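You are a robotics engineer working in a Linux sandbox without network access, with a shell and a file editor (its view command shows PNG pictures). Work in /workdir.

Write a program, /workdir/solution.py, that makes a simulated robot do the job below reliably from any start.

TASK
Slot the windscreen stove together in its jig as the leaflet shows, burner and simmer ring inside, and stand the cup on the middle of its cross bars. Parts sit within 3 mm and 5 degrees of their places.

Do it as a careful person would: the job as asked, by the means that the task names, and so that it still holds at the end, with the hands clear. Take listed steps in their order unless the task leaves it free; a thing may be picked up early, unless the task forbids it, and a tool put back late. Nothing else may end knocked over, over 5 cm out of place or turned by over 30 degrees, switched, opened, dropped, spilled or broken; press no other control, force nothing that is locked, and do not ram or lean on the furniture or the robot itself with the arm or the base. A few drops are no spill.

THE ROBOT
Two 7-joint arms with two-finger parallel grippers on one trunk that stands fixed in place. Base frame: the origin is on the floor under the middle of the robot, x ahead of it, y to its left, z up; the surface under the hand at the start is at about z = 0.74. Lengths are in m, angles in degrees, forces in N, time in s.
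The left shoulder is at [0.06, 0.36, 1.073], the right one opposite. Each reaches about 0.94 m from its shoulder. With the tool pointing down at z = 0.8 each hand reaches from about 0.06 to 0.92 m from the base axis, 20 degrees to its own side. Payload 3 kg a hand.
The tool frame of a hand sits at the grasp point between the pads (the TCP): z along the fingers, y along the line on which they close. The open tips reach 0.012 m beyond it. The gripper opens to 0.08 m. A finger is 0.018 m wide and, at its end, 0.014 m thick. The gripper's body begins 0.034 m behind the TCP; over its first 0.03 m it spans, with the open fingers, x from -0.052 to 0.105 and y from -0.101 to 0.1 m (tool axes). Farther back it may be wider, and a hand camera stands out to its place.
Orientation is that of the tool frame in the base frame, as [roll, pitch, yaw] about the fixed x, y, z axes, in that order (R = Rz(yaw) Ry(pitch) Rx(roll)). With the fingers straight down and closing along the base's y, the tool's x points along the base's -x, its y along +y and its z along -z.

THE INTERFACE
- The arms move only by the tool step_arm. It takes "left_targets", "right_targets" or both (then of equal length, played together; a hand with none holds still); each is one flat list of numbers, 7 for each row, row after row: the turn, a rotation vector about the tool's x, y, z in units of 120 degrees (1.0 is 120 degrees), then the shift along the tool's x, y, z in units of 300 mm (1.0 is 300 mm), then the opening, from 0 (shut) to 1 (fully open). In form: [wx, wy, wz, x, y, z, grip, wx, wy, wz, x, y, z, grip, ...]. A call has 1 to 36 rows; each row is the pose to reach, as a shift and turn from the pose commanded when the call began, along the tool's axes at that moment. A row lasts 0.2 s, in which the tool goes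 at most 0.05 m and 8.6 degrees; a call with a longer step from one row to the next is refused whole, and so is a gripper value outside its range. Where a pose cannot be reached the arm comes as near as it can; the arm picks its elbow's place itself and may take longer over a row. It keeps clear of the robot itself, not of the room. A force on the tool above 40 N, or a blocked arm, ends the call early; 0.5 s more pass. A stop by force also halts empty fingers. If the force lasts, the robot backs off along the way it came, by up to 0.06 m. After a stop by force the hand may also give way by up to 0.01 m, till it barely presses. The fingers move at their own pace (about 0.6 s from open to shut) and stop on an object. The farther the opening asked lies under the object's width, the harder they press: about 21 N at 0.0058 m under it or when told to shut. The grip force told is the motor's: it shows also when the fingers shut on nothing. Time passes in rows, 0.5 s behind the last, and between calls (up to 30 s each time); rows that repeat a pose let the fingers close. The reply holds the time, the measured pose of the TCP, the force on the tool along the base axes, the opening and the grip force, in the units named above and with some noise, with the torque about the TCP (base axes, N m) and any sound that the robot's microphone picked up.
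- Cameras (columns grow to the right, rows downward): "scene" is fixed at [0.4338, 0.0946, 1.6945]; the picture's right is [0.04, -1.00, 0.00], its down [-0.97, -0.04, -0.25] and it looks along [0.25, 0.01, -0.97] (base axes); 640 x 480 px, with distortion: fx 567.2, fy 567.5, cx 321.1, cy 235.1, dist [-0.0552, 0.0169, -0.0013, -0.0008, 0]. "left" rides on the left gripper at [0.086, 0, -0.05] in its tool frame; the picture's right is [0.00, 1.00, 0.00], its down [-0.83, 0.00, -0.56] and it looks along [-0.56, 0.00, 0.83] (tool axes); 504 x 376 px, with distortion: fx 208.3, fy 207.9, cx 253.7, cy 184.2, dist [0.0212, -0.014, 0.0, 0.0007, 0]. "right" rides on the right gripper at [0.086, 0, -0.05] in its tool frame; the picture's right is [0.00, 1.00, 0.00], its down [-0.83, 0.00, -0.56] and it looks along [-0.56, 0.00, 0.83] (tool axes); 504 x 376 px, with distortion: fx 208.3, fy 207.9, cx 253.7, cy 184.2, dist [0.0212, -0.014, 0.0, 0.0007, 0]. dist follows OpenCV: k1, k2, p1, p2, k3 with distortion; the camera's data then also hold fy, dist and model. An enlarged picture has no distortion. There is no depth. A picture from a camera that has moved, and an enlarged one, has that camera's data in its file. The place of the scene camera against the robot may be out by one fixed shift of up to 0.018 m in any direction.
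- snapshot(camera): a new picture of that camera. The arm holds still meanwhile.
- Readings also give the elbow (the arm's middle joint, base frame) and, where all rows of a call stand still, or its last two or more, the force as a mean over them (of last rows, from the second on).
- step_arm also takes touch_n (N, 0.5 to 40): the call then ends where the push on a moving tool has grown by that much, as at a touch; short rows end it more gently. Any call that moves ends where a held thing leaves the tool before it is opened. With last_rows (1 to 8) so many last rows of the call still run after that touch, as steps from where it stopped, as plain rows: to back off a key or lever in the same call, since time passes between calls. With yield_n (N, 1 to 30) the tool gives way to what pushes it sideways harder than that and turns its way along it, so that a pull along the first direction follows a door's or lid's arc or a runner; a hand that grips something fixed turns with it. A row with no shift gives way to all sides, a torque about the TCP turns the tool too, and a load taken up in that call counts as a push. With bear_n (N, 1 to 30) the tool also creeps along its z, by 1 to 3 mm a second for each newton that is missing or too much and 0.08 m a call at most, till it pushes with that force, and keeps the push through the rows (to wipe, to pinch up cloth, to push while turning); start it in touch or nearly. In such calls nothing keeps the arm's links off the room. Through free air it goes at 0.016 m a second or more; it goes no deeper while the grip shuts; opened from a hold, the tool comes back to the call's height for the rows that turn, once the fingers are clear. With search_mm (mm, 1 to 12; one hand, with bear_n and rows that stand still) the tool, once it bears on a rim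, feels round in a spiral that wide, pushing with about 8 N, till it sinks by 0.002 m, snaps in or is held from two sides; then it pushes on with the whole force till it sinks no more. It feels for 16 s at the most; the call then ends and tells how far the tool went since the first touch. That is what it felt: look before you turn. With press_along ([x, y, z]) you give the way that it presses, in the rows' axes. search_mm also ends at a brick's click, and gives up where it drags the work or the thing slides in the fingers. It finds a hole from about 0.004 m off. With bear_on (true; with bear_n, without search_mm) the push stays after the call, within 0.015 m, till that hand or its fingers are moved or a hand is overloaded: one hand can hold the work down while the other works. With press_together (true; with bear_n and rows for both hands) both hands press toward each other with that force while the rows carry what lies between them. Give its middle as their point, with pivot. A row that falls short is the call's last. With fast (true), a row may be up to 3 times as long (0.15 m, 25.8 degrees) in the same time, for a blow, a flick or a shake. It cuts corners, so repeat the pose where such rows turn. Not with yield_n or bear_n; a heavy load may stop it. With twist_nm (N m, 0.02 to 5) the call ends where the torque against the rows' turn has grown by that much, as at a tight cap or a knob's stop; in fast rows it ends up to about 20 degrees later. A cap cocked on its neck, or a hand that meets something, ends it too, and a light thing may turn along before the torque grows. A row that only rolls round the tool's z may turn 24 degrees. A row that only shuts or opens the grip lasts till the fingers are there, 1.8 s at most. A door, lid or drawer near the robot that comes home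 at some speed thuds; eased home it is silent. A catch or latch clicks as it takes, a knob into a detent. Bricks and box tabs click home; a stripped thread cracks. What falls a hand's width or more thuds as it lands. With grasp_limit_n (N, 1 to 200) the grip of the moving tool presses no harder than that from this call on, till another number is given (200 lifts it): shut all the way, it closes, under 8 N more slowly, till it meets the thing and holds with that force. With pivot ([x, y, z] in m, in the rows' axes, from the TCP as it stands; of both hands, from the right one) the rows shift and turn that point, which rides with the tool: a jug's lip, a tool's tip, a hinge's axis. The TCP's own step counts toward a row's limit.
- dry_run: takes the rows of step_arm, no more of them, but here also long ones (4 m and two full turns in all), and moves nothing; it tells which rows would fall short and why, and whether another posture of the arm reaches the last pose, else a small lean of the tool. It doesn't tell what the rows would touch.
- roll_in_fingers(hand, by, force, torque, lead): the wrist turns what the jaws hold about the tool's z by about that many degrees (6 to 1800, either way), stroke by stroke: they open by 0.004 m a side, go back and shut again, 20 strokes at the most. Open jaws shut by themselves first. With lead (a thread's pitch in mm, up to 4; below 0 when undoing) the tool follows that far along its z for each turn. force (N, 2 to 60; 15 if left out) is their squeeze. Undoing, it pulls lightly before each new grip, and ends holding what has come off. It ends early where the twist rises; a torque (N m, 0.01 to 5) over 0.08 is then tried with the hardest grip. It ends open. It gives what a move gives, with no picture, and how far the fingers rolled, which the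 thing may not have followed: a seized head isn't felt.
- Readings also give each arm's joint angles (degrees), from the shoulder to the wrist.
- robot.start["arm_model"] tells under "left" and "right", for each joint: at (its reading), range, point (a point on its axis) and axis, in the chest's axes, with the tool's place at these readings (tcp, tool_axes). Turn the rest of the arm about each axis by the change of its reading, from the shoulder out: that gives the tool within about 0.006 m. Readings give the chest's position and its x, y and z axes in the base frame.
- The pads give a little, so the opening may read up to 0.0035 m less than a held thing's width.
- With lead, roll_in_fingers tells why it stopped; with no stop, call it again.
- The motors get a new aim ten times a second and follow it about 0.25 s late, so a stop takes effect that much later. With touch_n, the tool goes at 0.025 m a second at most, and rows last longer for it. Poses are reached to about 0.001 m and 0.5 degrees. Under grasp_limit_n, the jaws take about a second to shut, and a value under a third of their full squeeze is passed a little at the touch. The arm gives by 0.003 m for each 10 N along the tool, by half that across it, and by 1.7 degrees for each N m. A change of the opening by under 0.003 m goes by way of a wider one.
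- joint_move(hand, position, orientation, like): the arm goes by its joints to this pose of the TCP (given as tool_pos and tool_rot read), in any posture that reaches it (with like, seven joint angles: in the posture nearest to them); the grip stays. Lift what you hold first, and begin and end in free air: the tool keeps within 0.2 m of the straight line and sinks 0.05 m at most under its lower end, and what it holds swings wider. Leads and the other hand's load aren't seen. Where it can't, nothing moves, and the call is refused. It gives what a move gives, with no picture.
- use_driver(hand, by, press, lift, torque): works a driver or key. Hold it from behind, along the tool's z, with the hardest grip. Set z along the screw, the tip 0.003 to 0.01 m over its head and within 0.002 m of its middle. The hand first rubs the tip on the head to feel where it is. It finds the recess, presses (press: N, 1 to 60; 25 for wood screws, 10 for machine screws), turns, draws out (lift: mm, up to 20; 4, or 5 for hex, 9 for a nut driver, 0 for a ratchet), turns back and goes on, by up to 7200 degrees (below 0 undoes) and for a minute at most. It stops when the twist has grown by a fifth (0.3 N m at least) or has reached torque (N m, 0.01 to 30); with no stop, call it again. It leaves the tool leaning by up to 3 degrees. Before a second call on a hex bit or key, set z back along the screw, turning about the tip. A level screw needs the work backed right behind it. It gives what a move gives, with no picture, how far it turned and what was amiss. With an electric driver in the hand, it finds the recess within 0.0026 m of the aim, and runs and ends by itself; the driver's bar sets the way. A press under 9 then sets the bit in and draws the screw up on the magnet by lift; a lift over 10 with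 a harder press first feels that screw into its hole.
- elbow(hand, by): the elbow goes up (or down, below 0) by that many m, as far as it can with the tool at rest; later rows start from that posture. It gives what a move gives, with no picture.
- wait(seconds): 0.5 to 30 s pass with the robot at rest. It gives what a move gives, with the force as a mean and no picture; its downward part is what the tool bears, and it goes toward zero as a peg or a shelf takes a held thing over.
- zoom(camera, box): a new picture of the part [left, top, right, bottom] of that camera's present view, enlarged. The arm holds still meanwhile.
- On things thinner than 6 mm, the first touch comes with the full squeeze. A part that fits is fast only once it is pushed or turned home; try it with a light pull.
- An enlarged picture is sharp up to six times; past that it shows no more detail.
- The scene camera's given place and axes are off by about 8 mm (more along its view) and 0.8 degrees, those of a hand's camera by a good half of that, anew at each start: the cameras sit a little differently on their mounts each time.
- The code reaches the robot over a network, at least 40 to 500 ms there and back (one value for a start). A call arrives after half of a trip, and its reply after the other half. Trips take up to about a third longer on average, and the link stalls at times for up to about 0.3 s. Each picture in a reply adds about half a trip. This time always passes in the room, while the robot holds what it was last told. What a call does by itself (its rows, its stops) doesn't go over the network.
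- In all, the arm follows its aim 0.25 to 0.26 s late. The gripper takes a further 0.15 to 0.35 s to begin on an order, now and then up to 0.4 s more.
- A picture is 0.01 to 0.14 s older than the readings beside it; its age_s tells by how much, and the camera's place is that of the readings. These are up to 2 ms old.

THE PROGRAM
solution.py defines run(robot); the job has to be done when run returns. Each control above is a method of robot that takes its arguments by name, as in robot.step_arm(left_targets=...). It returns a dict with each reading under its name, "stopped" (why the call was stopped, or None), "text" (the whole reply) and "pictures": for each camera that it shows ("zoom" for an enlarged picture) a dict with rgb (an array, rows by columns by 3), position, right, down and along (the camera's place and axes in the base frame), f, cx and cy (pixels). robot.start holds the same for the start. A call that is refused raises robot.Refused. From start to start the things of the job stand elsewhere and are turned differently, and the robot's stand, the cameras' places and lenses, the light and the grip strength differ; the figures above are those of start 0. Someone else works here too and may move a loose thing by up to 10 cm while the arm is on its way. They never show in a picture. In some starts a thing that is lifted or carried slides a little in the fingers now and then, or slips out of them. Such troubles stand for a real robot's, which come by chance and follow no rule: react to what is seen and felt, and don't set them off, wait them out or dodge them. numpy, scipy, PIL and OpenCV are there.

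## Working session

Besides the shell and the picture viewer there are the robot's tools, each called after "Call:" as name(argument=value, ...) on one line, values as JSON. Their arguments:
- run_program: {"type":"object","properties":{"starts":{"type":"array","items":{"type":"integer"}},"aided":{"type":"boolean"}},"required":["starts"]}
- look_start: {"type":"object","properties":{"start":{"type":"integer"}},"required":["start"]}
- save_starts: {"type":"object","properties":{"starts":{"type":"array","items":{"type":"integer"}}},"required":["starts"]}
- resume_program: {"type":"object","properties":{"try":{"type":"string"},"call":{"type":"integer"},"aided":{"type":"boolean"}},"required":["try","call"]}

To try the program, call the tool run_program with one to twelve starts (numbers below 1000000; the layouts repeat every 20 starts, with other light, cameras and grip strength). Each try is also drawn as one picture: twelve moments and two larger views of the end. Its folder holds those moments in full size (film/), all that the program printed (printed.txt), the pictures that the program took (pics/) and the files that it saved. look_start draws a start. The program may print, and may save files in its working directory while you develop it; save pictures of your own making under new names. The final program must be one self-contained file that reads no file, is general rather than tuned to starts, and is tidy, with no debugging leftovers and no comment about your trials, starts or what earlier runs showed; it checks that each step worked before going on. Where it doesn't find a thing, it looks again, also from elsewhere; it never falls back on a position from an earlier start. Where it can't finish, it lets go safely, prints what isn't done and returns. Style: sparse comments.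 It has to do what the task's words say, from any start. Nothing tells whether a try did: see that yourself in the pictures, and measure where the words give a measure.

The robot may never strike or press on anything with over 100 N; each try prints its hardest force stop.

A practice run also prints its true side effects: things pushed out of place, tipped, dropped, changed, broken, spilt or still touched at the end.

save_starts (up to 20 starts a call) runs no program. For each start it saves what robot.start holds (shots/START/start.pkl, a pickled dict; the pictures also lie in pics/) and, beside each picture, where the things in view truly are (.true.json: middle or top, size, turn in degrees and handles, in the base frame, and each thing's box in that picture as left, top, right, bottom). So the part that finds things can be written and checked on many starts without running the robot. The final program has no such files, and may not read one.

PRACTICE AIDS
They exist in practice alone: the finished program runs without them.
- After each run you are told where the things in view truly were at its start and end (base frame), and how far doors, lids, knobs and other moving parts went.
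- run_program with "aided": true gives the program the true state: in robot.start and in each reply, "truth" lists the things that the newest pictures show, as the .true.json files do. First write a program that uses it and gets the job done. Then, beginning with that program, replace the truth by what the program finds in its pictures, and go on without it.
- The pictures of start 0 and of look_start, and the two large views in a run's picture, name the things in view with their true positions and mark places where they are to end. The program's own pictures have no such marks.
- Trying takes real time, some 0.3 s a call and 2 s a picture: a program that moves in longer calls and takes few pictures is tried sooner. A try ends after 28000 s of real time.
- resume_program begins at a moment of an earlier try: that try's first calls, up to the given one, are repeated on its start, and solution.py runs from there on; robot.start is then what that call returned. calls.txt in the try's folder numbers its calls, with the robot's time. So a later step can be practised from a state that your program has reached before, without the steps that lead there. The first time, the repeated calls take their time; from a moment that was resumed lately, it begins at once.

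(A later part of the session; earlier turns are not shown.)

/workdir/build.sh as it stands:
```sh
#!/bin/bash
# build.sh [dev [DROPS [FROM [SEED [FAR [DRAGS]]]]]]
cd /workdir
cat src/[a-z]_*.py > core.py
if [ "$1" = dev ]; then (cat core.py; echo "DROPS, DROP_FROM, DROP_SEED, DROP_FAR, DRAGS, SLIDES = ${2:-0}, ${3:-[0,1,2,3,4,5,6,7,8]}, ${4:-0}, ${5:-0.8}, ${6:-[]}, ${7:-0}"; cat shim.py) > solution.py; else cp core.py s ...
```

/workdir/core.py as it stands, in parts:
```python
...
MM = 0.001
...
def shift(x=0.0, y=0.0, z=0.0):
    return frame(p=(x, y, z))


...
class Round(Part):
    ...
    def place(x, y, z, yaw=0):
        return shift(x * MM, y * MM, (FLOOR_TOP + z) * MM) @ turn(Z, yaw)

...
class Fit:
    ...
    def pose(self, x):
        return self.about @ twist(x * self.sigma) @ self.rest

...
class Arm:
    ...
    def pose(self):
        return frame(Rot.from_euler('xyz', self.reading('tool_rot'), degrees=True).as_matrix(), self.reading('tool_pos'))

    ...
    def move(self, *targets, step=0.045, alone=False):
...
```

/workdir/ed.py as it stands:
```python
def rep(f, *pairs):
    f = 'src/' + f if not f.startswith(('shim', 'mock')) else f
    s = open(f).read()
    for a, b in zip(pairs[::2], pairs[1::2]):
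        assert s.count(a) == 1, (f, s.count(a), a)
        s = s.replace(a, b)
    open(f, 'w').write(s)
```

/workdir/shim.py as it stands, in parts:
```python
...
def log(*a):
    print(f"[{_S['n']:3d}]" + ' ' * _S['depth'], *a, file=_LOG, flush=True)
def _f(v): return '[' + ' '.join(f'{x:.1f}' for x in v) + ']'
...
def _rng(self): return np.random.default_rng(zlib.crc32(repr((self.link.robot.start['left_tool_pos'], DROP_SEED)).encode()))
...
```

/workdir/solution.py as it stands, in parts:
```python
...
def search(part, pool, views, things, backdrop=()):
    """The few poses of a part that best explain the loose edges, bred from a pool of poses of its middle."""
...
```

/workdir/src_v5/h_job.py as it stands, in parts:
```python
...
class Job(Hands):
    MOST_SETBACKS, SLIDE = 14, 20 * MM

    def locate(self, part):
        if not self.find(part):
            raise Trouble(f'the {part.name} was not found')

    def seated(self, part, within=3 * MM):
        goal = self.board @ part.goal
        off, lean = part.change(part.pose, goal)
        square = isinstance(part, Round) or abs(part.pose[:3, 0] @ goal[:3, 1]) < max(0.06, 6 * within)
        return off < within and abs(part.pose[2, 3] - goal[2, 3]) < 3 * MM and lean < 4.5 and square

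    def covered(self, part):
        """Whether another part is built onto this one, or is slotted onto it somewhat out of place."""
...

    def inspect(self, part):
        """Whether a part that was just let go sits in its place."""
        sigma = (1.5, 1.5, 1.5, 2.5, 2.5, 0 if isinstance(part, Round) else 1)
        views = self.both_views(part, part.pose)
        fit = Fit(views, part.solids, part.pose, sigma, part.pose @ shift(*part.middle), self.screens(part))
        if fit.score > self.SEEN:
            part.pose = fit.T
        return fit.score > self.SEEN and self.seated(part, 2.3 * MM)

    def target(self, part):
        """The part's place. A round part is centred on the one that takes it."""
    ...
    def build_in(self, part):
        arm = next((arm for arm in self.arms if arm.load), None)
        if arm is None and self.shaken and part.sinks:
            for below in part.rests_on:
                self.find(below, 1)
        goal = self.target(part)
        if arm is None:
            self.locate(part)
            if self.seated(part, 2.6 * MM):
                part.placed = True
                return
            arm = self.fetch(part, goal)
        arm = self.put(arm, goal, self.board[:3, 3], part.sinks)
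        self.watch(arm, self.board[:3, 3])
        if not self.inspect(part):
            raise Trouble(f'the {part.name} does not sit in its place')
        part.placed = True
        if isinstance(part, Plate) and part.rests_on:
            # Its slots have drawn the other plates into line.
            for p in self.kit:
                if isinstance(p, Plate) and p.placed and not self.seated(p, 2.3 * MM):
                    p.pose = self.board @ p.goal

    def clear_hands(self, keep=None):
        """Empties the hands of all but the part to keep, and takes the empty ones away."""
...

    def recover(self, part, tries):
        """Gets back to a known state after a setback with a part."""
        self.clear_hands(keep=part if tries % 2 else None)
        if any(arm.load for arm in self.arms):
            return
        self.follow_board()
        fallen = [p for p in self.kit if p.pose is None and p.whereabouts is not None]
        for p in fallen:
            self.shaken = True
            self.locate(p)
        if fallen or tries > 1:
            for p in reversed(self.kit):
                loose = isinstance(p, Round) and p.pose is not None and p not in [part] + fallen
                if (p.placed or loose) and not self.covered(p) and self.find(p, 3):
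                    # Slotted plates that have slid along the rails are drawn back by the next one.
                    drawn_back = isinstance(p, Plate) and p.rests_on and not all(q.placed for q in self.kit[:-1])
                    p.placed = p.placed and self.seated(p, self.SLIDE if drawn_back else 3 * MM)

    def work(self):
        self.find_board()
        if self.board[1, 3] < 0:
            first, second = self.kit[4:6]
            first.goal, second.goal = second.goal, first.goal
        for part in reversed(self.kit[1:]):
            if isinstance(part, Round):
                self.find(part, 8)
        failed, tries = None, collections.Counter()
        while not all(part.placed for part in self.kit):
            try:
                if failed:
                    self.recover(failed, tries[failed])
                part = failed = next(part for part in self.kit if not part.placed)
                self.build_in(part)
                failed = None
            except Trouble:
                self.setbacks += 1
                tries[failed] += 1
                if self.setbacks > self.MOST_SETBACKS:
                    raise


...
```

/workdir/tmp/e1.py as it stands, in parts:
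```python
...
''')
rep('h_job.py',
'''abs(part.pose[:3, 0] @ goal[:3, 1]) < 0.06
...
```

```bash
cd /workdir && python3 - <<'E'
from ed import rep
rep('h_job.py',
'''    def inspect(self, part):
        """Whether a part that was just let go sits in its place."""''',
'''    def leeway(self, part):
        """How far off a part may seem. One that nothing centres is at first held to less."""
        return 2 * MM if part.sinks == 0 and self.tries[part] < 3 else 2.6 * MM

    def inspect(self, part):
        """Whether a part that was just let go sits in its place."""''',
'self.seated(part, 2.3 * MM)\n\n    def target', 'self.seated(part, self.leeway(part) - 0.3 * MM)\n\n    def target',
'if self.seated(part, 2.6 * MM):', 'if self.seated(part, self.leeway(part)):',
'''    MOST_SETBACKS, SLIDE = 14, 20 * MM
''', '''    MOST_SETBACKS, SLIDE = 14, 20 * MM

    def __init__(self, robot):
        super().__init__(robot)
        self.tries = collections.Counter()
''',
'''    def recover(self, part, tries):
        """Gets back to a known state after a setback with a part."""
        self.clear_hands(keep=part if tries % 2 else None)''',
'''    def recover(self, part):
        """Gets back to a known state after a setback with a part."""
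        self.clear_hands(keep=part if self.tries[part] % 2 else None)''',
'if fallen or tries > 1:', 'if fallen or self.tries[part] > 1:',
'failed, tries = None, collections.Counter()', 'failed = None',
'self.recover(failed, tries[failed])', 'self.recover(failed)',
'                tries[failed] += 1', '                self.tries[failed] += 1')
E
cat >> shim.py <<'E'
_let_go3 = Job.let_go
def _let_go4(self, arm, *a):
    if DROP_SEED == 77 and arm.load is self.kit[8] and not _S.get('cup') and np.linalg.norm(arm.pose[:2, 3] - self.board[:2, 3]) < 0.03:
        rng = _rng(self); t = rng.uniform(0, 6.28); d = np.r_[np.cos(t), np.sin(t), 0] * rng.uniform(2.6, 4) * MM; _S['cup'] = 1
        log('FORCED CUP', _f(d / MM)); A = arm.aim; arm.move(shift(z=0.002) @ A, shift(*d) @ shift(z=0.002) @ A, shift(*d) @ A, step=0.001)
    return _let_go3(self, arm, *a)
Job.let_go = _let_go4
E
./build.sh && OMP_NUM_THREADS=1 timeout 500 python3 mock.py 5 drop=2 2>&1 | tail -3; ./build.sh dev 0 [0] 77; cat runs/040_start104/calls.txt | tail -42 | tr '\n' ';'
```

```text
   recover 36 simmer ring
   recover done 1s
['5', 'drop=2'] calls 190 pics 123 sim 429 real 42 off [0.4, 0.7, 0.3, 0.3, 0.4, 0.4, 0.5, 0.6, 0.3]
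231 365.9 s zoom;232 366.2 s zoom;233 367.8 s step_arm;234 368.9 s step_arm;235 370.0 s step_arm;236 374.7 s step_arm;237 376.0 s step_arm;238 377.7 s step_arm;239 378.9 s step_arm;240 379.1 s zoom;241 379.4 s zoom;242 382.1 s step_arm;243 382.3 s zoom;244 385.6 s step_arm;245 385.8 s zoom;246 386.5 s dry_run;247 388.9 s step_arm;248 389.8 s step_arm;249 390.0 s zoom;250 393.4 s step_arm;251 395.4 s step_arm;252 397.1 s step_arm;253 397.6 s dry_run;254 401.4 s step_arm;255 401.6 s zoom;256 401.9 s zoom;257 403.8 s step_arm;258 404.9 s step_arm;259 407.1 s step_arm;260 409.0 s step_arm;261 410.7 s step_arm;262 412.3 s step_arm;263 412.5 s zoom;264 412.8 s zoom;265 414.1 s step_arm;266 415.9 s step_arm;267 416.8 s step_arm;268 419.6 s step_arm;269 420.7 s step_arm;270 422.6 s step_arm;271 423.5 s step_arm;272 426.6 s step_arm;
```

Call:
run_program(starts=[41,44,45,48,52,56], aided=true)

```text
start 41: the program ran to its end; ended at 492 s after 292 calls; force stops 0; side effects: none; picture: runs/042_start41/film.png
truly, at the start (base frame, m): blue jet burner middle [0.582, 0.108, 0.761], turned 180.0 degrees; brass simmer ring middle [0.768, 0.362, 0.754], turned -55.0 degrees; silver side wall middle [0.805, 0.211, 0.784], turned 0.0 degrees; silver side wall middle [0.805, 0.261, 0.784], turned 0.0 degrees; black end wall middle [0.805, 0.309, 0.784], turned 0.0 degrees; black end wall middle [0.805, -0.031, 0.784], turned 0.0 degrees; brass cross bar middle [0.805, -0.08, 0.764], turned 0.0 degrees; red cross bar middle [0.805, -0.13, 0.764], turned 0.0 degrees; orange banded cup middle [0.77, -0.194, 0.777], turned -31.0 degrees; red lead middle [0.684, 0.51, 0.743]; red plug middle [0.802, 0.48, 0.746], turned -90.0 degrees; red plug middle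 [0.802, 0.54, 0.746], turned -90.0 degrees; grey lead middle [0.684, 0.65, 0.742]; stove floor plate middle [0.745, 0.09, 0.76], turned -90.0 degrees; slot stove project board middle [0.745, 0.09, 0.752], turned -90.0 degrees; grey plug middle [0.801, 0.62, 0.745], turned -90.0 degrees
truly, at the end (base frame, m): blue jet burner middle [0.745, 0.091, 0.77], turned 114.0 degrees; brass simmer ring middle [0.745, 0.091, 0.781], turned -32.0 degrees; silver side wall middle [0.746, 0.044, 0.787], turned 0.0 degrees; silver side wall middle [0.746, 0.136, 0.787], turned 0.0 degrees; black end wall middle [0.791, 0.09, 0.787], turned -90.0 degrees; black end wall middle [0.699, 0.09, 0.787], turned 90.0 degrees; brass cross bar middle [0.746, 0.09, 0.819], turned 90.0 degrees; red cross bar middle [0.745, 0.09, 0.819], turned 0.0 degrees; orange banded cup middle [0.746, 0.089, 0.862], turned 15.0 degrees

start 44: the program ran to its end; ended at 449 s after 306 calls; force stops 0; side effects: none; picture: runs/042_start44/film.png
truly, at the start (base frame, m): blue jet burner middle [0.829, -0.151, 0.767], turned 100.0 degrees; brass simmer ring middle [0.668, 0.235, 0.746], turned 106.0 degrees; silver side wall middle [0.755, 0.011, 0.784], turned 0.0 degrees; silver side wall middle [0.755, 0.061, 0.784], turned 0.0 degrees; black end wall middle [0.755, 0.109, 0.784], turned 0.0 degrees; black end wall middle [0.755, -0.231, 0.784], turned 0.0 degrees; brass cross bar middle [0.755, -0.28, 0.764], turned 0.0 degrees; red cross bar middle [0.755, -0.33, 0.764], turned 0.0 degrees; orange banded cup middle [0.739, -0.429, 0.771], turned 128.0 degrees; stove floor plate middle [0.695, -0.11, 0.76], turned -90.0 degrees; slot stove project board middle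 [0.695, -0.11, 0.752], turned -90.0 degrees; red lead middle [0.634, 0.31, 0.743]; red plug middle [0.752, 0.28, 0.746], turned -90.0 degrees; red plug middle [0.752, 0.34, 0.746], turned -90.0 degrees; grey lead middle [0.634, 0.45, 0.742]
truly, at the end (base frame, m): blue jet burner middle [0.694, -0.11, 0.77], turned 141.0 degrees; brass simmer ring middle [0.694, -0.109, 0.781], turned 45.0 degrees; silver side wall middle [0.696, -0.156, 0.787], turned 0.0 degrees; silver side wall middle [0.696, -0.064, 0.787], turned 0.0 degrees; black end wall middle [0.649, -0.11, 0.787], turned -90.0 degrees; black end wall middle [0.741, -0.11, 0.787], turned 90.0 degrees; brass cross bar middle [0.695, -0.11, 0.819], turned 90.0 degrees; red cross bar middle [0.695, -0.11, 0.819], turned 0.0 degrees; orange banded cup middle [0.695, -0.11, 0.862], turned 139.0 degrees; grey lead middle [0.634, 0.45, 0.742]; red lead middle [0.633, 0.308, 0.743]

start 45: the program ran to its end; ended at 507 s after 281 calls; force stops 0; side effects: none; picture: runs/042_start45/film.png
truly, at the start (base frame, m): blue jet burner middle [0.632, 0.12, 0.767], turned 86.0 degrees; brass simmer ring middle [0.601, 0.215, 0.757], turned 116.0 degrees; silver side wall middle [0.805, 0.161, 0.784], turned 0.0 degrees; silver side wall middle [0.805, 0.211, 0.784], turned 0.0 degrees; black end wall middle [0.805, 0.259, 0.784], turned 0.0 degrees; black end wall middle [0.805, -0.081, 0.784], turned 0.0 degrees; brass cross bar middle [0.805, -0.13, 0.764], turned 0.0 degrees; red cross bar middle [0.805, -0.18, 0.764], turned 0.0 degrees; orange banded cup middle [0.782, -0.273, 0.771], turned -83.0 degrees; red lead middle [0.684, 0.46, 0.743]; red plug middle [0.802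, 0.43, 0.746], turned -90.0 degrees; red plug middle [0.802, 0.49, 0.746], turned -90.0 degrees; grey lead middle [0.684, 0.6, 0.742]; stove floor plate middle [0.745, 0.04, 0.76], turned -90.0 degrees
truly, at the end (base frame, m): blue jet burner middle [0.744, 0.041, 0.77], turned 90.0 degrees; brass simmer ring middle [0.745, 0.041, 0.781], turned 48.0 degrees; silver side wall middle [0.745, -0.005, 0.787], turned 0.0 degrees; silver side wall middle [0.745, 0.087, 0.787], turned 0.0 degrees; black end wall middle [0.791, 0.041, 0.787], turned -90.0 degrees; black end wall middle [0.699, 0.041, 0.787], turned 90.0 degrees; brass cross bar middle [0.745, 0.041, 0.819], turned 90.0 degrees; red cross bar middle [0.745, 0.04, 0.819], turned 0.0 degrees; orange banded cup middle [0.745, 0.04, 0.862], turned -103.0 degrees

start 48: the program ran to its end; ended at 456 s after 287 calls; force stops 0; side effects: none; picture: runs/042_start48/film.png
truly, at the start (base frame, m): blue jet burner middle [0.768, -0.041, 0.767], turned 122.0 degrees; brass simmer ring middle [0.52, -0.119, 0.758], turned 103.0 degrees; silver side wall middle [0.705, 0.061, 0.784], turned 0.0 degrees; silver side wall middle [0.705, 0.111, 0.784], turned 0.0 degrees; black end wall middle [0.705, 0.159, 0.784], turned 0.0 degrees; black end wall middle [0.705, -0.181, 0.784], turned 0.0 degrees; brass cross bar middle [0.705, -0.23, 0.764], turned 0.0 degrees; red cross bar middle [0.705, -0.28, 0.764], turned 0.0 degrees; orange banded cup middle [0.598, 0.127, 0.783], turned 95.0 degrees; red lead middle [0.584, 0.36, 0.743]; stove floor plate middle [0.645, -0.06, 0.76], turned -90.0 degrees; slot stove project board middle [0.645, -0.06, 0.752], turned -90.0 degrees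; red plug middle [0.702, 0.33, 0.746], turned -90.0 degrees; red plug middle [0.702, 0.39, 0.746], turned -90.0 degrees; grey lead middle [0.584, 0.5, 0.742]; grey plug middle [0.701, 0.47, 0.745], turned -90.0 degrees
truly, at the end (base frame, m): blue jet burner middle [0.646, -0.06, 0.77], turned 143.0 degrees; brass simmer ring middle [0.646, -0.06, 0.781], turned 111.0 degrees; silver side wall middle [0.645, -0.106, 0.787], turned 0.0 degrees; silver side wall middle [0.645, -0.014, 0.787], turned 0.0 degrees; black end wall middle [0.599, -0.06, 0.787], turned -90.0 degrees; black end wall middle [0.691, -0.06, 0.787], turned 90.0 degrees; brass cross bar middle [0.645, -0.06, 0.819], turned 90.0 degrees; red cross bar middle [0.645, -0.06, 0.819], turned 0.0 degrees; orange banded cup middle [0.644, -0.06, 0.862], turned 54.0 degrees; grey lead middle [0.584, 0.5, 0.742]; red lead middle [0.584, 0.36, 0.743]

start 52: the program ran to its end; ended at 679 s after 408 calls; force stops 0; side effects: none; picture: runs/042_start52/film.png
truly, at the start (base frame, m): blue jet burner middle [0.526, 0.277, 0.767], turned -6.0 degrees; brass simmer ring middle [0.53, 0.016, 0.758], turned 92.0 degrees; silver side wall middle [0.705, 0.211, 0.784], turned 0.0 degrees; silver side wall middle [0.705, 0.261, 0.784], turned 0.0 degrees; black end wall middle [0.705, 0.309, 0.784], turned 0.0 degrees; black end wall middle [0.705, -0.031, 0.784], turned 0.0 degrees; brass cross bar middle [0.705, -0.08, 0.764], turned 0.0 degrees; red cross bar middle [0.705, -0.13, 0.764], turned 0.0 degrees; orange banded cup middle [0.65, -0.196, 0.777], turned -27.0 degrees; stove floor plate middle [0.645, 0.09, 0.76], turned -90.0 degrees; red lead middle [0.584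, 0.51, 0.743]; slot stove project board middle [0.645, 0.09, 0.752], turned -90.0 degrees; red plug middle [0.702, 0.48, 0.746], turned -90.0 degrees; yellow match box middle [0.895, -0.325, 0.748], turned -75.0 degrees; windscreen stove leaflet middle [0.919, 0.041, 0.873], turned -91.0 degrees; red plug middle [0.702, 0.54, 0.746], turned -90.0 degrees
truly, at the end (base frame, m): blue jet burner middle [0.645, 0.09, 0.77], turned -40.0 degrees; brass simmer ring middle [0.644, 0.09, 0.781], turned 131.0 degrees; silver side wall middle [0.645, 0.044, 0.787], turned 0.0 degrees; silver side wall middle [0.645, 0.136, 0.787], turned 0.0 degrees; black end wall middle [0.691, 0.09, 0.787], turned -90.0 degrees; black end wall middle [0.599, 0.09, 0.787], turned -90.0 degrees; brass cross bar middle [0.644, 0.09, 0.819], turned 90.0 degrees; red cross bar middle [0.645, 0.09, 0.819], turned 0.0 degrees; orange banded cup middle [0.646, 0.09, 0.862], turned -35.0 degrees; red lead middle [0.584, 0.51, 0.743]; grey lead middle [0.584, 0.65, 0.742]

start 56: the program ran to its end; ended at 588 s after 312 calls; force stops 0; side effects: none; picture: runs/042_start56/film.png
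truly, at the start (base frame, m): blue jet burner middle [0.611, -0.045, 0.767], turned -167.0 degrees; brass simmer ring middle [0.623, 0.275, 0.752], turned 23.0 degrees; silver side wall middle [0.805, 0.111, 0.784], turned 0.0 degrees; silver side wall middle [0.805, 0.161, 0.784], turned 0.0 degrees; black end wall middle [0.805, 0.209, 0.784], turned 0.0 degrees; black end wall middle [0.805, -0.131, 0.784], turned 0.0 degrees; brass cross bar middle [0.805, -0.18, 0.764], turned 0.0 degrees; red cross bar middle [0.805, -0.23, 0.764], turned 0.0 degrees; orange banded cup middle [0.852, 0.02, 0.783], turned -93.0 degrees; red lead middle [0.684, 0.41, 0.743]; red plug middle [0.802, 0.38, 0.746], turned -90.0 degrees; grey lead middle [0.684, 0.55, 0.742]; red plug middle [0.802, 0.44, 0.746], turned -90.0 degrees; grey plug middle [0.801, 0.52, 0.745], turned -90.0 degrees; stove floor plate middle [0.745, -0.01, 0.76], turned -90.0 degrees
truly, at the end (base frame, m): blue jet burner middle [0.745, -0.009, 0.77], turned -173.0 degrees; brass simmer ring middle [0.745, -0.009, 0.781], turned 72.0 degrees; silver side wall middle [0.746, -0.056, 0.787], turned 0.0 degrees; silver side wall middle [0.746, 0.036, 0.787], turned 0.0 degrees; black end wall middle [0.699, -0.01, 0.787], turned -90.0 degrees; black end wall middle [0.791, -0.009, 0.787], turned 90.0 degrees; brass cross bar middle [0.745, -0.01, 0.819], turned 90.0 degrees; red cross bar middle [0.745, -0.01, 0.819], turned 0.0 degrees; orange banded cup middle [0.746, -0.01, 0.862], turned -74.0 degrees
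```

```bash
cd /workdir && cp good_v5.py solution.py; for d in runs/042_start*; do echo == $d; awk '/FORCED CUP/{f=1} f' $d/log.txt | grep "FORCED\|inspect\|TROUBLE\|study ->\|choose\|lower ->\|END\|Error" | cut -c1-170; grep "TRUTH orange" $d/log.txt | tail -1; done
```

```text
== runs/042_start41
[268]  FORCED CUP [1.6 -2.1 0.0]
[274]  fit67 inspect 0.81 m124 0.85/289 0.75/289 d [-1.1 -0.1 0.1 0.2 0.0 0.0] mid [1.6 -0.5 110.1 0.0 -0.2 -108.0]
[274]  TROUBLE the cup does not sit in its place [0.0793, 0.08]
[288]  study -> [0.7 -0.8 110.5 -0.2 -0.1 -108.0]
[292] END real 737 sim 491.5 setbacks 1 []
[270]     TRUTH orange banded cup [1.1 -1.3 110.3] 0 15.0
== runs/042_start44
[252]  FORCED CUP [-1.4 3.5 0.0]
[258]  fit69 inspect 0.73 m83 0.74/281 0.69/288 d [-0.0 -0.2 -0.3 -0.2 -0.2 0.0] mid [-1.4 2.2 110.5 -0.3 0.6 -171.2]
[258]  TROUBLE the cup does not sit in its place [0.0798, 0.0799]
[272]  study -> [-1.8 2.1 110.9 -0.1 -0.2 -171.2]
[273]  choose -> right h63 lean 0 span 59 n2 tip [0.0 0.0 -32.0] z [0.0 0.0 -1.0] cost 0.5 room 16
[289]  lower -> gap 0.74 off [-0.8 0.6 0.7 -0.2 0.0 0.1]
[298]  fit74 inspect 0.73 m87 0.76/284 0.68/288 d [-0.4 -0.2 -0.1 -0.5 -0.5 0.0] mid [-0.3 0.4 110.5 -0.2 0.5 -179.9]
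[306] END real 719 sim 448.8 setbacks 1 []
[293]     TRUTH orange banded cup [-0.9 0.8 109.9] 0 140.0
== runs/042_start45
[233]  FORCED CUP [-2.0 -2.1 0.0]
[239]  fit63 inspect 0.81 m125 0.82/291 0.80/294 d [-0.1 0.4 -0.2 0.1 0.1 0.0] mid [-2.8 -2.1 110.3 -0.1 0.2 108.1]
[239]  TROUBLE the cup does not sit in its place [0.0797, 0.0799]
[253]  study -> [-3.2 -2.2 110.6 0.1 0.0 108.1]
[254]  choose -> left h-36 lean 8 span 59 n2 tip [0.0 0.0 -32.0] z [-0.1 -0.1 -1.0] cost 0.9 room 16
[267]  lower -> gap 0.94 off [-0.4 0.2 0.9 0.1 -0.2 0.0]
[272]  fit68 inspect 0.76 m100 0.88/292 0.62/291 d [-0.2 -0.0 -0.0 0.1 -0.2 0.0] mid [0.1 -0.7 110.9 0.5 -0.1 108.0]
[281] END real 722 sim 506.4 setbacks 1 []
[266]     TRUTH orange banded cup [-0.1 -0.3 114.5] 0 -103.0
== runs/042_start48
[240]  FORCED CUP [1.0 -2.5 0.0]
[246]  fit63 inspect 0.78 m115 0.90/287 0.65/311 d [-0.1 -0.3 -0.0 -0.1 -0.2 0.0] mid [0.2 -2.3 110.4 -0.1 -0.2 -63.0]
[246]  TROUBLE the cup does not sit in its place [0.0799, 0.0799]
[260]  study -> [0.8 -2.3 109.9 -0.1 -0.1 -63.0]
[261]  choose -> right h72 lean 0 span 59 n2 tip [0.0 0.0 -32.0] z [0.0 0.0 -1.0] cost 0.5 room 16
[274]  lower -> gap 0.72 off [-0.1 0.2 0.7 -0.1 0.2 -0.3]
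[279]  fit68 inspect 0.78 m109 0.80/285 0.73/289 d [-0.1 -0.4 -0.3 0.1 0.0 0.0] mid [-0.1 0.0 110.4 0.1 0.2 -72.3]
[287] END real 694 sim 455.6 setbacks 1 []
[275]     TRUTH orange banded cup [-1.0 0.2 108.9] 0 54.0
== runs/042_start52
[361]  FORCED CUP [-0.5 -3.5 0.0]
[367]  fit101 inspect 0.80 m124 0.77/293 0.81/292 d [-0.2 0.4 -0.3 0.1 0.2 0.0] mid [-0.7 -3.1 110.2 0.4 0.1 -36.0]
[367]  TROUBLE the cup does not sit in its place [0.08, 0.0799]
[381]  study -> [-1.2 -2.9 110.6 0.4 0.1 -36.0]
[382]  choose -> left h-72 lean 0 span 59 n2 tip [0.0 0.0 -32.0] z [0.0 0.0 -1.0] cost 0.5 room 16
[395]  lower -> gap 0.80 off [0.4 0.1 0.8 0.1 -0.0 -0.1]
[400]  fit106 inspect 0.73 m84 0.85/288 0.58/291 d [-0.2 0.5 0.2 0.2 0.3 0.0] mid [0.4 0.3 111.0 0.4 0.1 -36.1]
[408] END real 1052 sim 678.6 setbacks 4 []
[396]     TRUTH orange banded cup [1.1 -0.0 109.5] 0 -35.0
== runs/042_start56
[262]  FORCED CUP [-1.8 3.4 0.0]
[268]  fit78 inspect 0.78 m106 0.86/269 0.70/312 d [0.4 -0.4 0.1 -0.0 -0.5 0.0] mid [-2.6 1.9 110.7 -0.3 -0.2 -135.0]
[268]  TROUBLE the cup does not sit in its place [0.0796, 0.0798]
[282]  study -> [-2.4 2.5 110.8 0.1 -0.0 -135.0]
[283]  choose -> right h36 lean 8 span 59 n2 tip [0.0 -0.0 -32.0] z [-0.1 0.0 -1.0] cost 1.1 room 16
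[298]  lower -> gap 0.53 off [-0.9 -0.2 0.5 0.1 0.2 -0.0]
[304]  fit83 inspect 0.72 m82 0.73/290 0.70/292 d [-0.4 -0.4 0.2 0.0 -0.3 0.0] mid [0.1 0.2 110.8 -0.1 -0.1 -135.0]
[312] END real 817 sim 588.0 setbacks 1 []
[299]     TRUTH orange banded cup [0.9 0.2 109.9] 0 -74.0
```

```bash
cd /workdir && ./build.sh && cp solution.py good_v6.py && rm -rf src_v6 && cp -r src src_v6 && python3 - <<'E'
import ast, re, collections
src=open('solution.py').read(); t=ast.parse(src)
defs=set()
for n in ast.walk(t):
    if isinstance(n,(ast.FunctionDef,ast.ClassDef)): defs.add(n.name)
    if isinstance(n,ast.Name) and isinstance(n.ctx,ast.Store): defs.add(n.id)
    if isinstance(n,ast.Attribute) and isinstance(n.ctx,ast.Store): defs.add(n.attr)
    if isinstance(n,(ast.Import,ast.ImportFrom)): defs.update((a.asname or a.name) for a in n.names)
words=collections.Counter(re.findall(r'\w+',src))
print('used once:',[d for d in defs if words[d]<2])
print('max line',max(map(len,src.splitlines())), 'lines',len(src.splitlines()))
print([l for l in src.splitlines() if re.search(r'truth|open\(|pickle|imwrite|print\(|trial|debug',l)])
E
sed -n 1,22p solution.py; grep -n "^\s*#" solution.py | grep -v -- "-----" | cut -c1-150
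```

```text
used once: ['run']
max line 127 lines 1777
["        print(f'Stopped because {trouble}. Not in place:', ', '.join(p.name for p in job.kit if not p.placed))", "            print(f'The hands may not be clear: {trouble}.')"]
"""Builds the windscreen stove in the leaflet's order and stands the cup on it.

Both hand cameras are first calibrated on the jig. Each part is then found by fitting its edges,
grasped clear of its neighbours, measured again in the fingers just above its place,
lowered by touch, and checked once it is let go. A part that slips, falls or has been moved
is looked for anew and taken up as it lies, if need be by way of the other hand.
"""
import collections
import contextlib
import functools
import heapq
import itertools

import cv2
import numpy as np
from scipy.optimize import least_squares
from scipy.spatial.transform import Rotation as Rot

MM = 0.001
X, Y, Z = np.eye(3)
MM_DEG = np.array([MM] * 3 + [np.pi / 180] * 3)

232:# The board's frame is at the middle of its top, x away from the robot.
352:# Hue from and to, saturation from and to, least value.
470:            # Edges seen end-on crowd their points into a few pixels.
564:            # Seen edge-on, a plate would fit any one line.
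577:        # Only the best of those that are much alike goes on.
886:# A hold lists the tool poses, in the part's frame, that are the same hold. A station rates a hold for an arm
887:# at one stage of the handling and tells which of these poses suits best. A grasp has one such pose for each station.
1260:        # It takes a clear sight to move a part that is built in.
1334:            # In a tight place the fingers go only as far as they get.
1340:            # The edges of a lying plate are caught with the fingertips on whatever it lies on.
1481:        # The parts below are drawn into line once their slots have taken; a long slot also follows their lean.
1496:            # Taking up a fallen part may have pushed the board.
1556:                    # With no room at the end, a long way at least changes how it lies.
1579:        # A harder press could draw the loose board along.
1679:                # A plate leans in its slot; held at that lean it would wedge there.
1708:            # Its slots have drawn the other plates into line.
1740:                    # Slotted plates that have slid along the rails are drawn back by the next one.
```

Call:
run_program(starts=[116,117,118,119,120,121,122,123,124,125,126,127])

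```text
start 116: the program ran to its end; ended at 402 s after 256 calls; force stops 0; side effects: none; picture: runs/043_start116/film.png
truly, at the start (base frame, m): blue jet burner middle [0.611, -0.045, 0.767], turned -167.0 degrees; brass simmer ring middle [0.623, 0.275, 0.752], turned 23.0 degrees; silver side wall middle [0.805, 0.111, 0.784], turned 0.0 degrees; silver side wall middle [0.805, 0.161, 0.784], turned 0.0 degrees; black end wall middle [0.805, 0.209, 0.784], turned 0.0 degrees; black end wall middle [0.805, -0.131, 0.784], turned 0.0 degrees; brass cross bar middle [0.805, -0.18, 0.764], turned 0.0 degrees; red cross bar middle [0.805, -0.23, 0.764], turned 0.0 degrees; orange banded cup middle [0.852, 0.02, 0.783], turned -93.0 degrees; red lead middle [0.684, 0.41, 0.743]; red plug middle [0.802, 0.38, 0.746], turned -90.0 degrees; red plug middle [0.802, 0.44, 0.746], turned -90.0 degrees; stove floor plate middle [0.745, -0.01, 0.76], turned -90.0 degrees; slot stove project board middle [0.745, -0.01, 0.752], turned -90.0 degrees
truly, at the end (base frame, m): blue jet burner middle [0.745, -0.01, 0.77], turned -171.0 degrees; brass simmer ring middle [0.745, -0.01, 0.781], turned 64.0 degrees; silver side wall middle [0.745, -0.056, 0.787], turned 0.0 degrees; silver side wall middle [0.745, 0.036, 0.787], turned 0.0 degrees; black end wall middle [0.699, -0.01, 0.787], turned -90.0 degrees; black end wall middle [0.791, -0.01, 0.787], turned 90.0 degrees; brass cross bar middle [0.745, -0.01, 0.819], turned 90.0 degrees; red cross bar middle [0.745, -0.01, 0.819], turned 0.0 degrees; orange banded cup middle [0.746, -0.011, 0.862], turned -73.0 degrees

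start 117: the program ran to its end; ended at 432 s after 253 calls; force stops 0; side effects: none; picture: runs/043_start117/film.png
truly, at the start (base frame, m): blue jet burner middle [0.589, 0.095, 0.762], turned 146.0 degrees; brass simmer ring middle [0.598, 0.007, 0.756], turned 56.0 degrees; silver side wall middle [0.805, 0.161, 0.784], turned 0.0 degrees; silver side wall middle [0.805, 0.211, 0.784], turned 0.0 degrees; black end wall middle [0.805, 0.259, 0.784], turned 0.0 degrees; black end wall middle [0.805, -0.081, 0.784], turned 0.0 degrees; brass cross bar middle [0.805, -0.13, 0.764], turned 0.0 degrees; red cross bar middle [0.805, -0.18, 0.764], turned 0.0 degrees; orange banded cup middle [0.859, -0.246, 0.777], turned 167.0 degrees; stove floor plate middle [0.745, 0.04, 0.76], turned -90.0 degrees; slot stove project board middle [0.745, 0.04, 0.752], turned -90.0 degrees; red lead middle [0.684, 0.46, 0.743]; red plug middle [0.802, 0.43, 0.746], turned -90.0 degrees
truly, at the end (base frame, m): blue jet burner middle [0.745, 0.039, 0.77], turned 102.0 degrees; brass simmer ring middle [0.746, 0.04, 0.781], turned 5.0 degrees; silver side wall middle [0.745, -0.006, 0.787], turned 0.0 degrees; silver side wall middle [0.744, 0.086, 0.787], turned 0.0 degrees; black end wall middle [0.791, 0.04, 0.787], turned -90.0 degrees; black end wall middle [0.699, 0.04, 0.787], turned 90.0 degrees; brass cross bar middle [0.745, 0.04, 0.819], turned 90.0 degrees; red cross bar middle [0.745, 0.04, 0.819], turned 0.0 degrees; orange banded cup middle [0.746, 0.039, 0.862], turned -161.0 degrees

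start 118: the program ran to its end; ended at 409 s after 260 calls; force stops 0; side effects: none; picture: runs/043_start118/film.png
truly, at the start (base frame, m): blue jet burner middle [0.637, -0.061, 0.767], turned 155.0 degrees; brass simmer ring middle [0.873, -0.026, 0.758], turned 101.0 degrees; silver side wall middle [0.805, 0.111, 0.784], turned 0.0 degrees; silver side wall middle [0.805, 0.161, 0.784], turned 0.0 degrees; black end wall middle [0.805, 0.209, 0.784], turned 0.0 degrees; black end wall middle [0.805, -0.131, 0.784], turned 0.0 degrees; brass cross bar middle [0.805, -0.18, 0.764], turned 0.0 degrees; red cross bar middle [0.805, -0.23, 0.764], turned 0.0 degrees; orange banded cup middle [0.677, -0.232, 0.783], turned 34.0 degrees; red lead middle [0.684, 0.41, 0.743]; red plug middle [0.802, 0.38, 0.746], turned -90.0 degrees; stove floor plate middle [0.745, -0.01, 0.76], turned -90.0 degrees; slot stove project board middle [0.745, -0.01, 0.752], turned -90.0 degrees; grey lead middle [0.684, 0.55, 0.742]
truly, at the end (base frame, m): blue jet burner middle [0.745, -0.01, 0.77], turned 159.0 degrees; brass simmer ring middle [0.745, -0.01, 0.781], turned 90.0 degrees; silver side wall middle [0.746, -0.056, 0.787], turned 0.0 degrees; silver side wall middle [0.745, 0.036, 0.787], turned 0.0 degrees; black end wall middle [0.699, -0.01, 0.787], turned -90.0 degrees; black end wall middle [0.791, -0.009, 0.787], turned 90.0 degrees; brass cross bar middle [0.745, -0.01, 0.819], turned 91.0 degrees; red cross bar middle [0.745, -0.01, 0.819], turned 1.0 degrees; orange banded cup middle [0.746, -0.011, 0.862], turned 16.0 degrees

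start 119: the program ran to its end; ended at 397 s after 255 calls; force stops 0; side effects: none; picture: runs/043_start119/film.png
truly, at the start (base frame, m): blue jet burner middle [0.798, 0.022, 0.767], turned -103.0 degrees; brass simmer ring middle [0.412, 0.195, 0.746], turned -21.0 degrees; silver side wall middle [0.755, 0.211, 0.784], turned 0.0 degrees; silver side wall middle [0.755, 0.261, 0.784], turned 0.0 degrees; black end wall middle [0.755, 0.309, 0.784], turned 0.0 degrees; black end wall middle [0.755, -0.031, 0.784], turned 0.0 degrees; brass cross bar middle [0.755, -0.08, 0.764], turned 0.0 degrees; red cross bar middle [0.755, -0.13, 0.764], turned 0.0 degrees; orange banded cup middle [0.568, -0.034, 0.783], turned 140.0 degrees; stove floor plate middle [0.695, 0.09, 0.76], turned -90.0 degrees; slot stove project board middle [0.695, 0.09, 0.752], turned -90.0 degrees; red lead middle [0.634, 0.51, 0.743]; red plug middle [0.752, 0.48, 0.746], turned -90.0 degrees; red plug middle [0.752, 0.54, 0.746], turned -90.0 degrees
truly, at the end (base frame, m): blue jet burner middle [0.695, 0.091, 0.77], turned -93.0 degrees; brass simmer ring middle [0.695, 0.091, 0.781], turned -18.0 degrees; silver side wall middle [0.695, 0.045, 0.787], turned 0.0 degrees; silver side wall middle [0.695, 0.137, 0.787], turned 0.0 degrees; black end wall middle [0.741, 0.091, 0.787], turned -90.0 degrees; black end wall middle [0.648, 0.091, 0.787], turned 90.0 degrees; brass cross bar middle [0.695, 0.091, 0.819], turned 90.0 degrees; red cross bar middle [0.695, 0.091, 0.819], turned 0.0 degrees; orange banded cup middle [0.695, 0.091, 0.862], turned 155.0 degrees; red lead middle [0.634, 0.51, 0.743]

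start 120: the program ran to its end; ended at 438 s after 279 calls; force stops 0; side effects: none; picture: runs/043_start120/film.png
truly, at the start (base frame, m): blue jet burner middle [0.785, 0.365, 0.762], turned 92.0 degrees; brass simmer ring middle [0.408, 0.247, 0.746], turned 87.0 degrees; silver side wall middle [0.755, 0.211, 0.784], turned 0.0 degrees; silver side wall middle [0.755, 0.261, 0.784], turned 0.0 degrees; black end wall middle [0.755, 0.309, 0.784], turned 0.0 degrees; black end wall middle [0.755, -0.031, 0.784], turned 0.0 degrees; brass cross bar middle [0.755, -0.08, 0.764], turned 0.0 degrees; red cross bar middle [0.755, -0.13, 0.764], turned 0.0 degrees; orange banded cup middle [0.524, 0.012, 0.777], turned -103.0 degrees; red lead middle [0.634, 0.51, 0.743]; stove floor plate middle [0.695, 0.09, 0.76], turned -90.0 degrees; slot stove project board middle [0.695, 0.09, 0.752], turned -90.0 degrees; red plug middle [0.752, 0.48, 0.746], turned -90.0 degrees; grey lead middle [0.634, 0.65, 0.742]; red plug middle [0.752, 0.54, 0.746], turned -90.0 degrees
truly, at the end (base frame, m): blue jet burner middle [0.695, 0.09, 0.77], turned -30.0 degrees; brass simmer ring middle [0.695, 0.091, 0.781], turned 53.0 degrees; silver side wall middle [0.695, 0.045, 0.787], turned 0.0 degrees; silver side wall middle [0.695, 0.137, 0.787], turned 0.0 degrees; black end wall middle [0.741, 0.09, 0.787], turned -90.0 degrees; black end wall middle [0.649, 0.09, 0.787], turned 90.0 degrees; brass cross bar middle [0.695, 0.09, 0.819], turned 90.0 degrees; red cross bar middle [0.695, 0.091, 0.819], turned 0.0 degrees; orange banded cup middle [0.696, 0.09, 0.862], turned -83.0 degrees; red lead middle [0.634, 0.51, 0.743]

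start 121: the program ran to its end; ended at 493 s after 296 calls; force stops 0; side effects: none; picture: runs/043_start121/film.png
truly, at the start (base frame, m): blue jet burner middle [0.582, 0.108, 0.761], turned 180.0 degrees; brass simmer ring middle [0.768, 0.362, 0.754], turned -55.0 degrees; silver side wall middle [0.805, 0.211, 0.784], turned 0.0 degrees; silver side wall middle [0.805, 0.261, 0.784], turned 0.0 degrees; black end wall middle [0.805, 0.309, 0.784], turned 0.0 degrees; black end wall middle [0.805, -0.031, 0.784], turned 0.0 degrees; brass cross bar middle [0.805, -0.08, 0.764], turned 0.0 degrees; red cross bar middle [0.805, -0.13, 0.764], turned 0.0 degrees; orange banded cup middle [0.77, -0.194, 0.777], turned -31.0 degrees; red lead middle [0.684, 0.51, 0.743]; stove floor plate middle [0.745, 0.09, 0.76], turned -90.0 degrees; slot stove project board middle [0.745, 0.09, 0.752], turned -90.0 degrees
truly, at the end (base frame, m): blue jet burner middle [0.746, 0.09, 0.77], turned 125.0 degrees; brass simmer ring middle [0.745, 0.09, 0.781], turned -31.0 degrees; silver side wall middle [0.745, 0.044, 0.787], turned 0.0 degrees; silver side wall middle [0.745, 0.136, 0.787], turned 0.0 degrees; black end wall middle [0.791, 0.091, 0.787], turned -90.0 degrees; black end wall middle [0.699, 0.091, 0.787], turned 90.0 degrees; brass cross bar middle [0.745, 0.091, 0.819], turned 90.0 degrees; red cross bar middle [0.745, 0.091, 0.819], turned 0.0 degrees; orange banded cup middle [0.745, 0.091, 0.862], turned 9.0 degrees

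start 122: the program ran to its end; ended at 488 s after 294 calls; force stops 0; side effects: none; picture: runs/043_start122/film.png
truly, at the start (base frame, m): blue jet burner middle [0.851, -0.027, 0.762], turned -84.0 degrees; brass simmer ring middle [0.546, 0.065, 0.755], turned -1.0 degrees; silver side wall middle [0.755, 0.161, 0.784], turned 0.0 degrees; silver side wall middle [0.755, 0.211, 0.784], turned 0.0 degrees; black end wall middle [0.755, 0.259, 0.784], turned 0.0 degrees; black end wall middle [0.755, -0.081, 0.784], turned 0.0 degrees; brass cross bar middle [0.755, -0.13, 0.764], turned 0.0 degrees; red cross bar middle [0.755, -0.18, 0.764], turned 0.0 degrees; orange banded cup middle [0.744, -0.242, 0.778], turned 24.0 degrees; stove floor plate middle [0.695, 0.04, 0.76], turned -90.0 degrees; slot stove project board middle [0.695, 0.04, 0.752], turned -90.0 degrees; red lead middle [0.634, 0.46, 0.743]
truly, at the end (base frame, m): blue jet burner middle [0.695, 0.04, 0.77], turned -122.0 degrees; brass simmer ring middle [0.695, 0.04, 0.781], turned -67.0 degrees; silver side wall middle [0.695, -0.006, 0.787], turned 0.0 degrees; silver side wall middle [0.696, 0.086, 0.787], turned 0.0 degrees; black end wall middle [0.741, 0.04, 0.787], turned -90.0 degrees; black end wall middle [0.649, 0.04, 0.787], turned 90.0 degrees; brass cross bar middle [0.696, 0.04, 0.819], turned -90.0 degrees; red cross bar middle [0.696, 0.04, 0.819], turned 180.0 degrees; orange banded cup middle [0.696, 0.04, 0.862], turned 15.0 degrees; red lead middle [0.634, 0.46, 0.743]; grey lead middle [0.634, 0.6, 0.742]

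start 123: the program ran to its end; ended at 377 s after 245 calls; force stops 0; side effects: none; picture: runs/043_start123/film.png
truly, at the start (base frame, m): blue jet burner middle [0.519, -0.129, 0.755], turned 169.0 degrees; brass simmer ring middle [0.65, 0.274, 0.746], turned -19.0 degrees; silver side wall middle [0.755, 0.061, 0.784], turned 0.0 degrees; silver side wall middle [0.755, 0.111, 0.784], turned 0.0 degrees; black end wall middle [0.755, 0.159, 0.784], turned 0.0 degrees; black end wall middle [0.755, -0.181, 0.784], turned 0.0 degrees; brass cross bar middle [0.755, -0.23, 0.764], turned 0.0 degrees; red cross bar middle [0.755, -0.28, 0.764], turned 0.0 degrees; orange banded cup middle [0.54, -0.006, 0.779], turned -39.0 degrees; red lead middle [0.634, 0.36, 0.743]; red plug middle [0.752, 0.33, 0.746], turned -90.0 degrees; red plug middle [0.752, 0.39, 0.746], turned -90.0 degrees; stove floor plate middle [0.695, -0.06, 0.76], turned -90.0 degrees; slot stove project board middle [0.695, -0.06, 0.752], turned -90.0 degrees; grey lead middle [0.634, 0.5, 0.742]
truly, at the end (base frame, m): blue jet burner middle [0.696, -0.059, 0.77], turned -157.0 degrees; brass simmer ring middle [0.696, -0.06, 0.781], turned -38.0 degrees; silver side wall middle [0.696, -0.105, 0.787], turned 0.0 degrees; silver side wall middle [0.695, -0.013, 0.787], turned 0.0 degrees; black end wall middle [0.649, -0.06, 0.787], turned -90.0 degrees; black end wall middle [0.741, -0.059, 0.787], turned 90.0 degrees; brass cross bar middle [0.695, -0.059, 0.819], turned 90.0 degrees; red cross bar middle [0.695, -0.06, 0.819], turned 0.0 degrees; orange banded cup middle [0.695, -0.059, 0.862], turned -59.0 degrees; grey lead middle [0.634, 0.5, 0.742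]; red lead middle [0.634, 0.36, 0.743]

start 124: the program ran to its end; ended at 375 s after 253 calls; force stops 0; side effects: none; picture: runs/043_start124/film.png
truly, at the start (base frame, m): blue jet burner middle [0.829, -0.151, 0.767], turned 100.0 degrees; brass simmer ring middle [0.668, 0.235, 0.746], turned 106.0 degrees; silver side wall middle [0.755, 0.011, 0.784], turned 0.0 degrees; silver side wall middle [0.755, 0.061, 0.784], turned 0.0 degrees; black end wall middle [0.755, 0.109, 0.784], turned 0.0 degrees; black end wall middle [0.755, -0.231, 0.784], turned 0.0 degrees; brass cross bar middle [0.755, -0.28, 0.764], turned 0.0 degrees; red cross bar middle [0.755, -0.33, 0.764], turned 0.0 degrees; orange banded cup middle [0.739, -0.429, 0.771], turned 128.0 degrees; red lead middle [0.634, 0.31, 0.743]; stove floor plate middle [0.695, -0.11, 0.76], turned -90.0 degrees; slot stove project board middle [0.695, -0.11, 0.752], turned -90.0 degrees; red plug middle [0.752, 0.28, 0.746], turned -90.0 degrees
truly, at the end (base frame, m): blue jet burner middle [0.694, -0.11, 0.77], turned 144.0 degrees; brass simmer ring middle [0.694, -0.109, 0.781], turned 118.0 degrees; silver side wall middle [0.696, -0.156, 0.787], turned 0.0 degrees; silver side wall middle [0.695, -0.064, 0.787], turned 0.0 degrees; black end wall middle [0.649, -0.11, 0.787], turned -90.0 degrees; black end wall middle [0.741, -0.11, 0.787], turned 90.0 degrees; brass cross bar middle [0.695, -0.11, 0.819], turned 90.0 degrees; red cross bar middle [0.695, -0.11, 0.819], turned 0.0 degrees; orange banded cup middle [0.695, -0.11, 0.862], turned 140.0 degrees; grey lead middle [0.634, 0.45, 0.742]; red lead middle [0.634, 0.31, 0.743]

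start 125: the program ran to its end; ended at 375 s after 242 calls; force stops 0; side effects: none; picture: runs/043_start125/film.png
truly, at the start (base frame, m): blue jet burner middle [0.632, 0.12, 0.767], turned 86.0 degrees; brass simmer ring middle [0.601, 0.215, 0.757], turned 116.0 degrees; silver side wall middle [0.805, 0.161, 0.784], turned 0.0 degrees; silver side wall middle [0.805, 0.211, 0.784], turned 0.0 degrees; black end wall middle [0.805, 0.259, 0.784], turned 0.0 degrees; black end wall middle [0.805, -0.081, 0.784], turned 0.0 degrees; brass cross bar middle [0.805, -0.13, 0.764], turned 0.0 degrees; red cross bar middle [0.805, -0.18, 0.764], turned 0.0 degrees; orange banded cup middle [0.782, -0.273, 0.771], turned -83.0 degrees; stove floor plate middle [0.745, 0.04, 0.76], turned -90.0 degrees; slot stove project board middle [0.745, 0.04, 0.752], turned -90.0 degrees; red lead middle [0.684, 0.46, 0.743]; red plug middle [0.802, 0.43, 0.746], turned -90.0 degrees; red plug middle [0.802, 0.49, 0.746], turned -90.0 degrees
truly, at the end (base frame, m): blue jet burner middle [0.745, 0.04, 0.77], turned 86.0 degrees; brass simmer ring middle [0.746, 0.04, 0.781], turned 52.0 degrees; silver side wall middle [0.745, -0.005, 0.787], turned 0.0 degrees; silver side wall middle [0.745, 0.087, 0.787], turned 0.0 degrees; black end wall middle [0.791, 0.041, 0.787], turned -90.0 degrees; black end wall middle [0.699, 0.04, 0.787], turned 90.0 degrees; brass cross bar middle [0.745, 0.041, 0.819], turned 90.0 degrees; red cross bar middle [0.745, 0.041, 0.819], turned 0.0 degrees; orange banded cup middle [0.745, 0.041, 0.862], turned -96.0 degrees

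start 126: the program ran to its end; ended at 400 s after 260 calls; force stops 0; side effects: none; picture: runs/043_start126/film.png
truly, at the start (base frame, m): blue jet burner middle [0.472, -0.147, 0.755], turned -173.0 degrees; brass simmer ring middle [0.765, -0.045, 0.758], turned 129.0 degrees; silver side wall middle [0.705, 0.061, 0.784], turned 0.0 degrees; silver side wall middle [0.705, 0.111, 0.784], turned 0.0 degrees; black end wall middle [0.705, 0.159, 0.784], turned 0.0 degrees; black end wall middle [0.705, -0.181, 0.784], turned 0.0 degrees; brass cross bar middle [0.705, -0.23, 0.764], turned 0.0 degrees; red cross bar middle [0.705, -0.28, 0.764], turned 0.0 degrees; orange banded cup middle [0.491, -0.037, 0.78], turned -134.0 degrees; red lead middle [0.584, 0.36, 0.743]; red plug middle [0.702, 0.33, 0.746], turned -90.0 degrees; red plug middle [0.702, 0.39, 0.746], turned -90.0 degrees; grey plug middle [0.701, 0.47, 0.745], turned -90.0 degrees; grey lead middle [0.584, 0.5, 0.742]; stove floor plate middle [0.645, -0.06, 0.76], turned -90.0 degrees; slot stove project board middle [0.645, -0.06, 0.752], turned -90.0 degrees
truly, at the end (base frame, m): blue jet burner middle [0.645, -0.059, 0.77], turned -139.0 degrees; brass simmer ring middle [0.645, -0.059, 0.781], turned 154.0 degrees; silver side wall middle [0.645, -0.106, 0.787], turned 0.0 degrees; silver side wall middle [0.645, -0.014, 0.787], turned 0.0 degrees; black end wall middle [0.599, -0.06, 0.787], turned -90.0 degrees; black end wall middle [0.691, -0.06, 0.787], turned 90.0 degrees; brass cross bar middle [0.644, -0.06, 0.819], turned 90.0 degrees; red cross bar middle [0.644, -0.06, 0.819], turned 0.0 degrees; orange banded cup middle [0.644, -0.06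, 0.862], turned -143.0 degrees; grey lead middle [0.584, 0.5, 0.742]; red lead middle [0.584, 0.36, 0.743]

start 127: the program ran to its end; ended at 423 s after 253 calls; force stops 0; side effects: none; picture: runs/043_start127/film.png
truly, at the start (base frame, m): blue jet burner middle [0.728, 0.352, 0.755], turned 66.0 degrees; brass simmer ring middle [0.451, -0.013, 0.746], turned -54.0 degrees; silver side wall middle [0.705, 0.161, 0.784], turned 0.0 degrees; silver side wall middle [0.705, 0.211, 0.784], turned 0.0 degrees; black end wall middle [0.705, 0.259, 0.784], turned 0.0 degrees; black end wall middle [0.705, -0.081, 0.784], turned 0.0 degrees; brass cross bar middle [0.705, -0.13, 0.764], turned 0.0 degrees; red cross bar middle [0.705, -0.18, 0.764], turned 0.0 degrees; orange banded cup middle [0.472, 0.143, 0.776], turned 58.0 degrees; stove floor plate middle [0.645, 0.04, 0.76], turned -90.0 degrees; slot stove project board middle [0.645, 0.04, 0.752], turned -90.0 degrees; windscreen stove leaflet middle [0.913, -0.004, 0.873], turned -90.0 degrees; red lead middle [0.584, 0.46, 0.743]; red plug middle [0.702, 0.43, 0.746], turned -90.0 degrees; red plug middle [0.702, 0.49, 0.746], turned -90.0 degrees; grey lead middle [0.584, 0.6, 0.742]
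truly, at the end (base frame, m): blue jet burner middle [0.646, 0.04, 0.77], turned 82.0 degrees; brass simmer ring middle [0.646, 0.04, 0.781], turned -8.0 degrees; silver side wall middle [0.645, -0.006, 0.787], turned 0.0 degrees; silver side wall middle [0.645, 0.086, 0.787], turned 0.0 degrees; black end wall middle [0.691, 0.04, 0.787], turned -90.0 degrees; black end wall middle [0.599, 0.04, 0.787], turned 90.0 degrees; brass cross bar middle [0.644, 0.04, 0.819], turned 90.0 degrees; red cross bar middle [0.644, 0.039, 0.819], turned 0.0 degrees; orange banded cup middle [0.645, 0.039, 0.862], turned 58.0 degrees; red lead middle [0.584, 0.46, 0.743]; grey lead middle [0.584, 0.6, 0.742]
```

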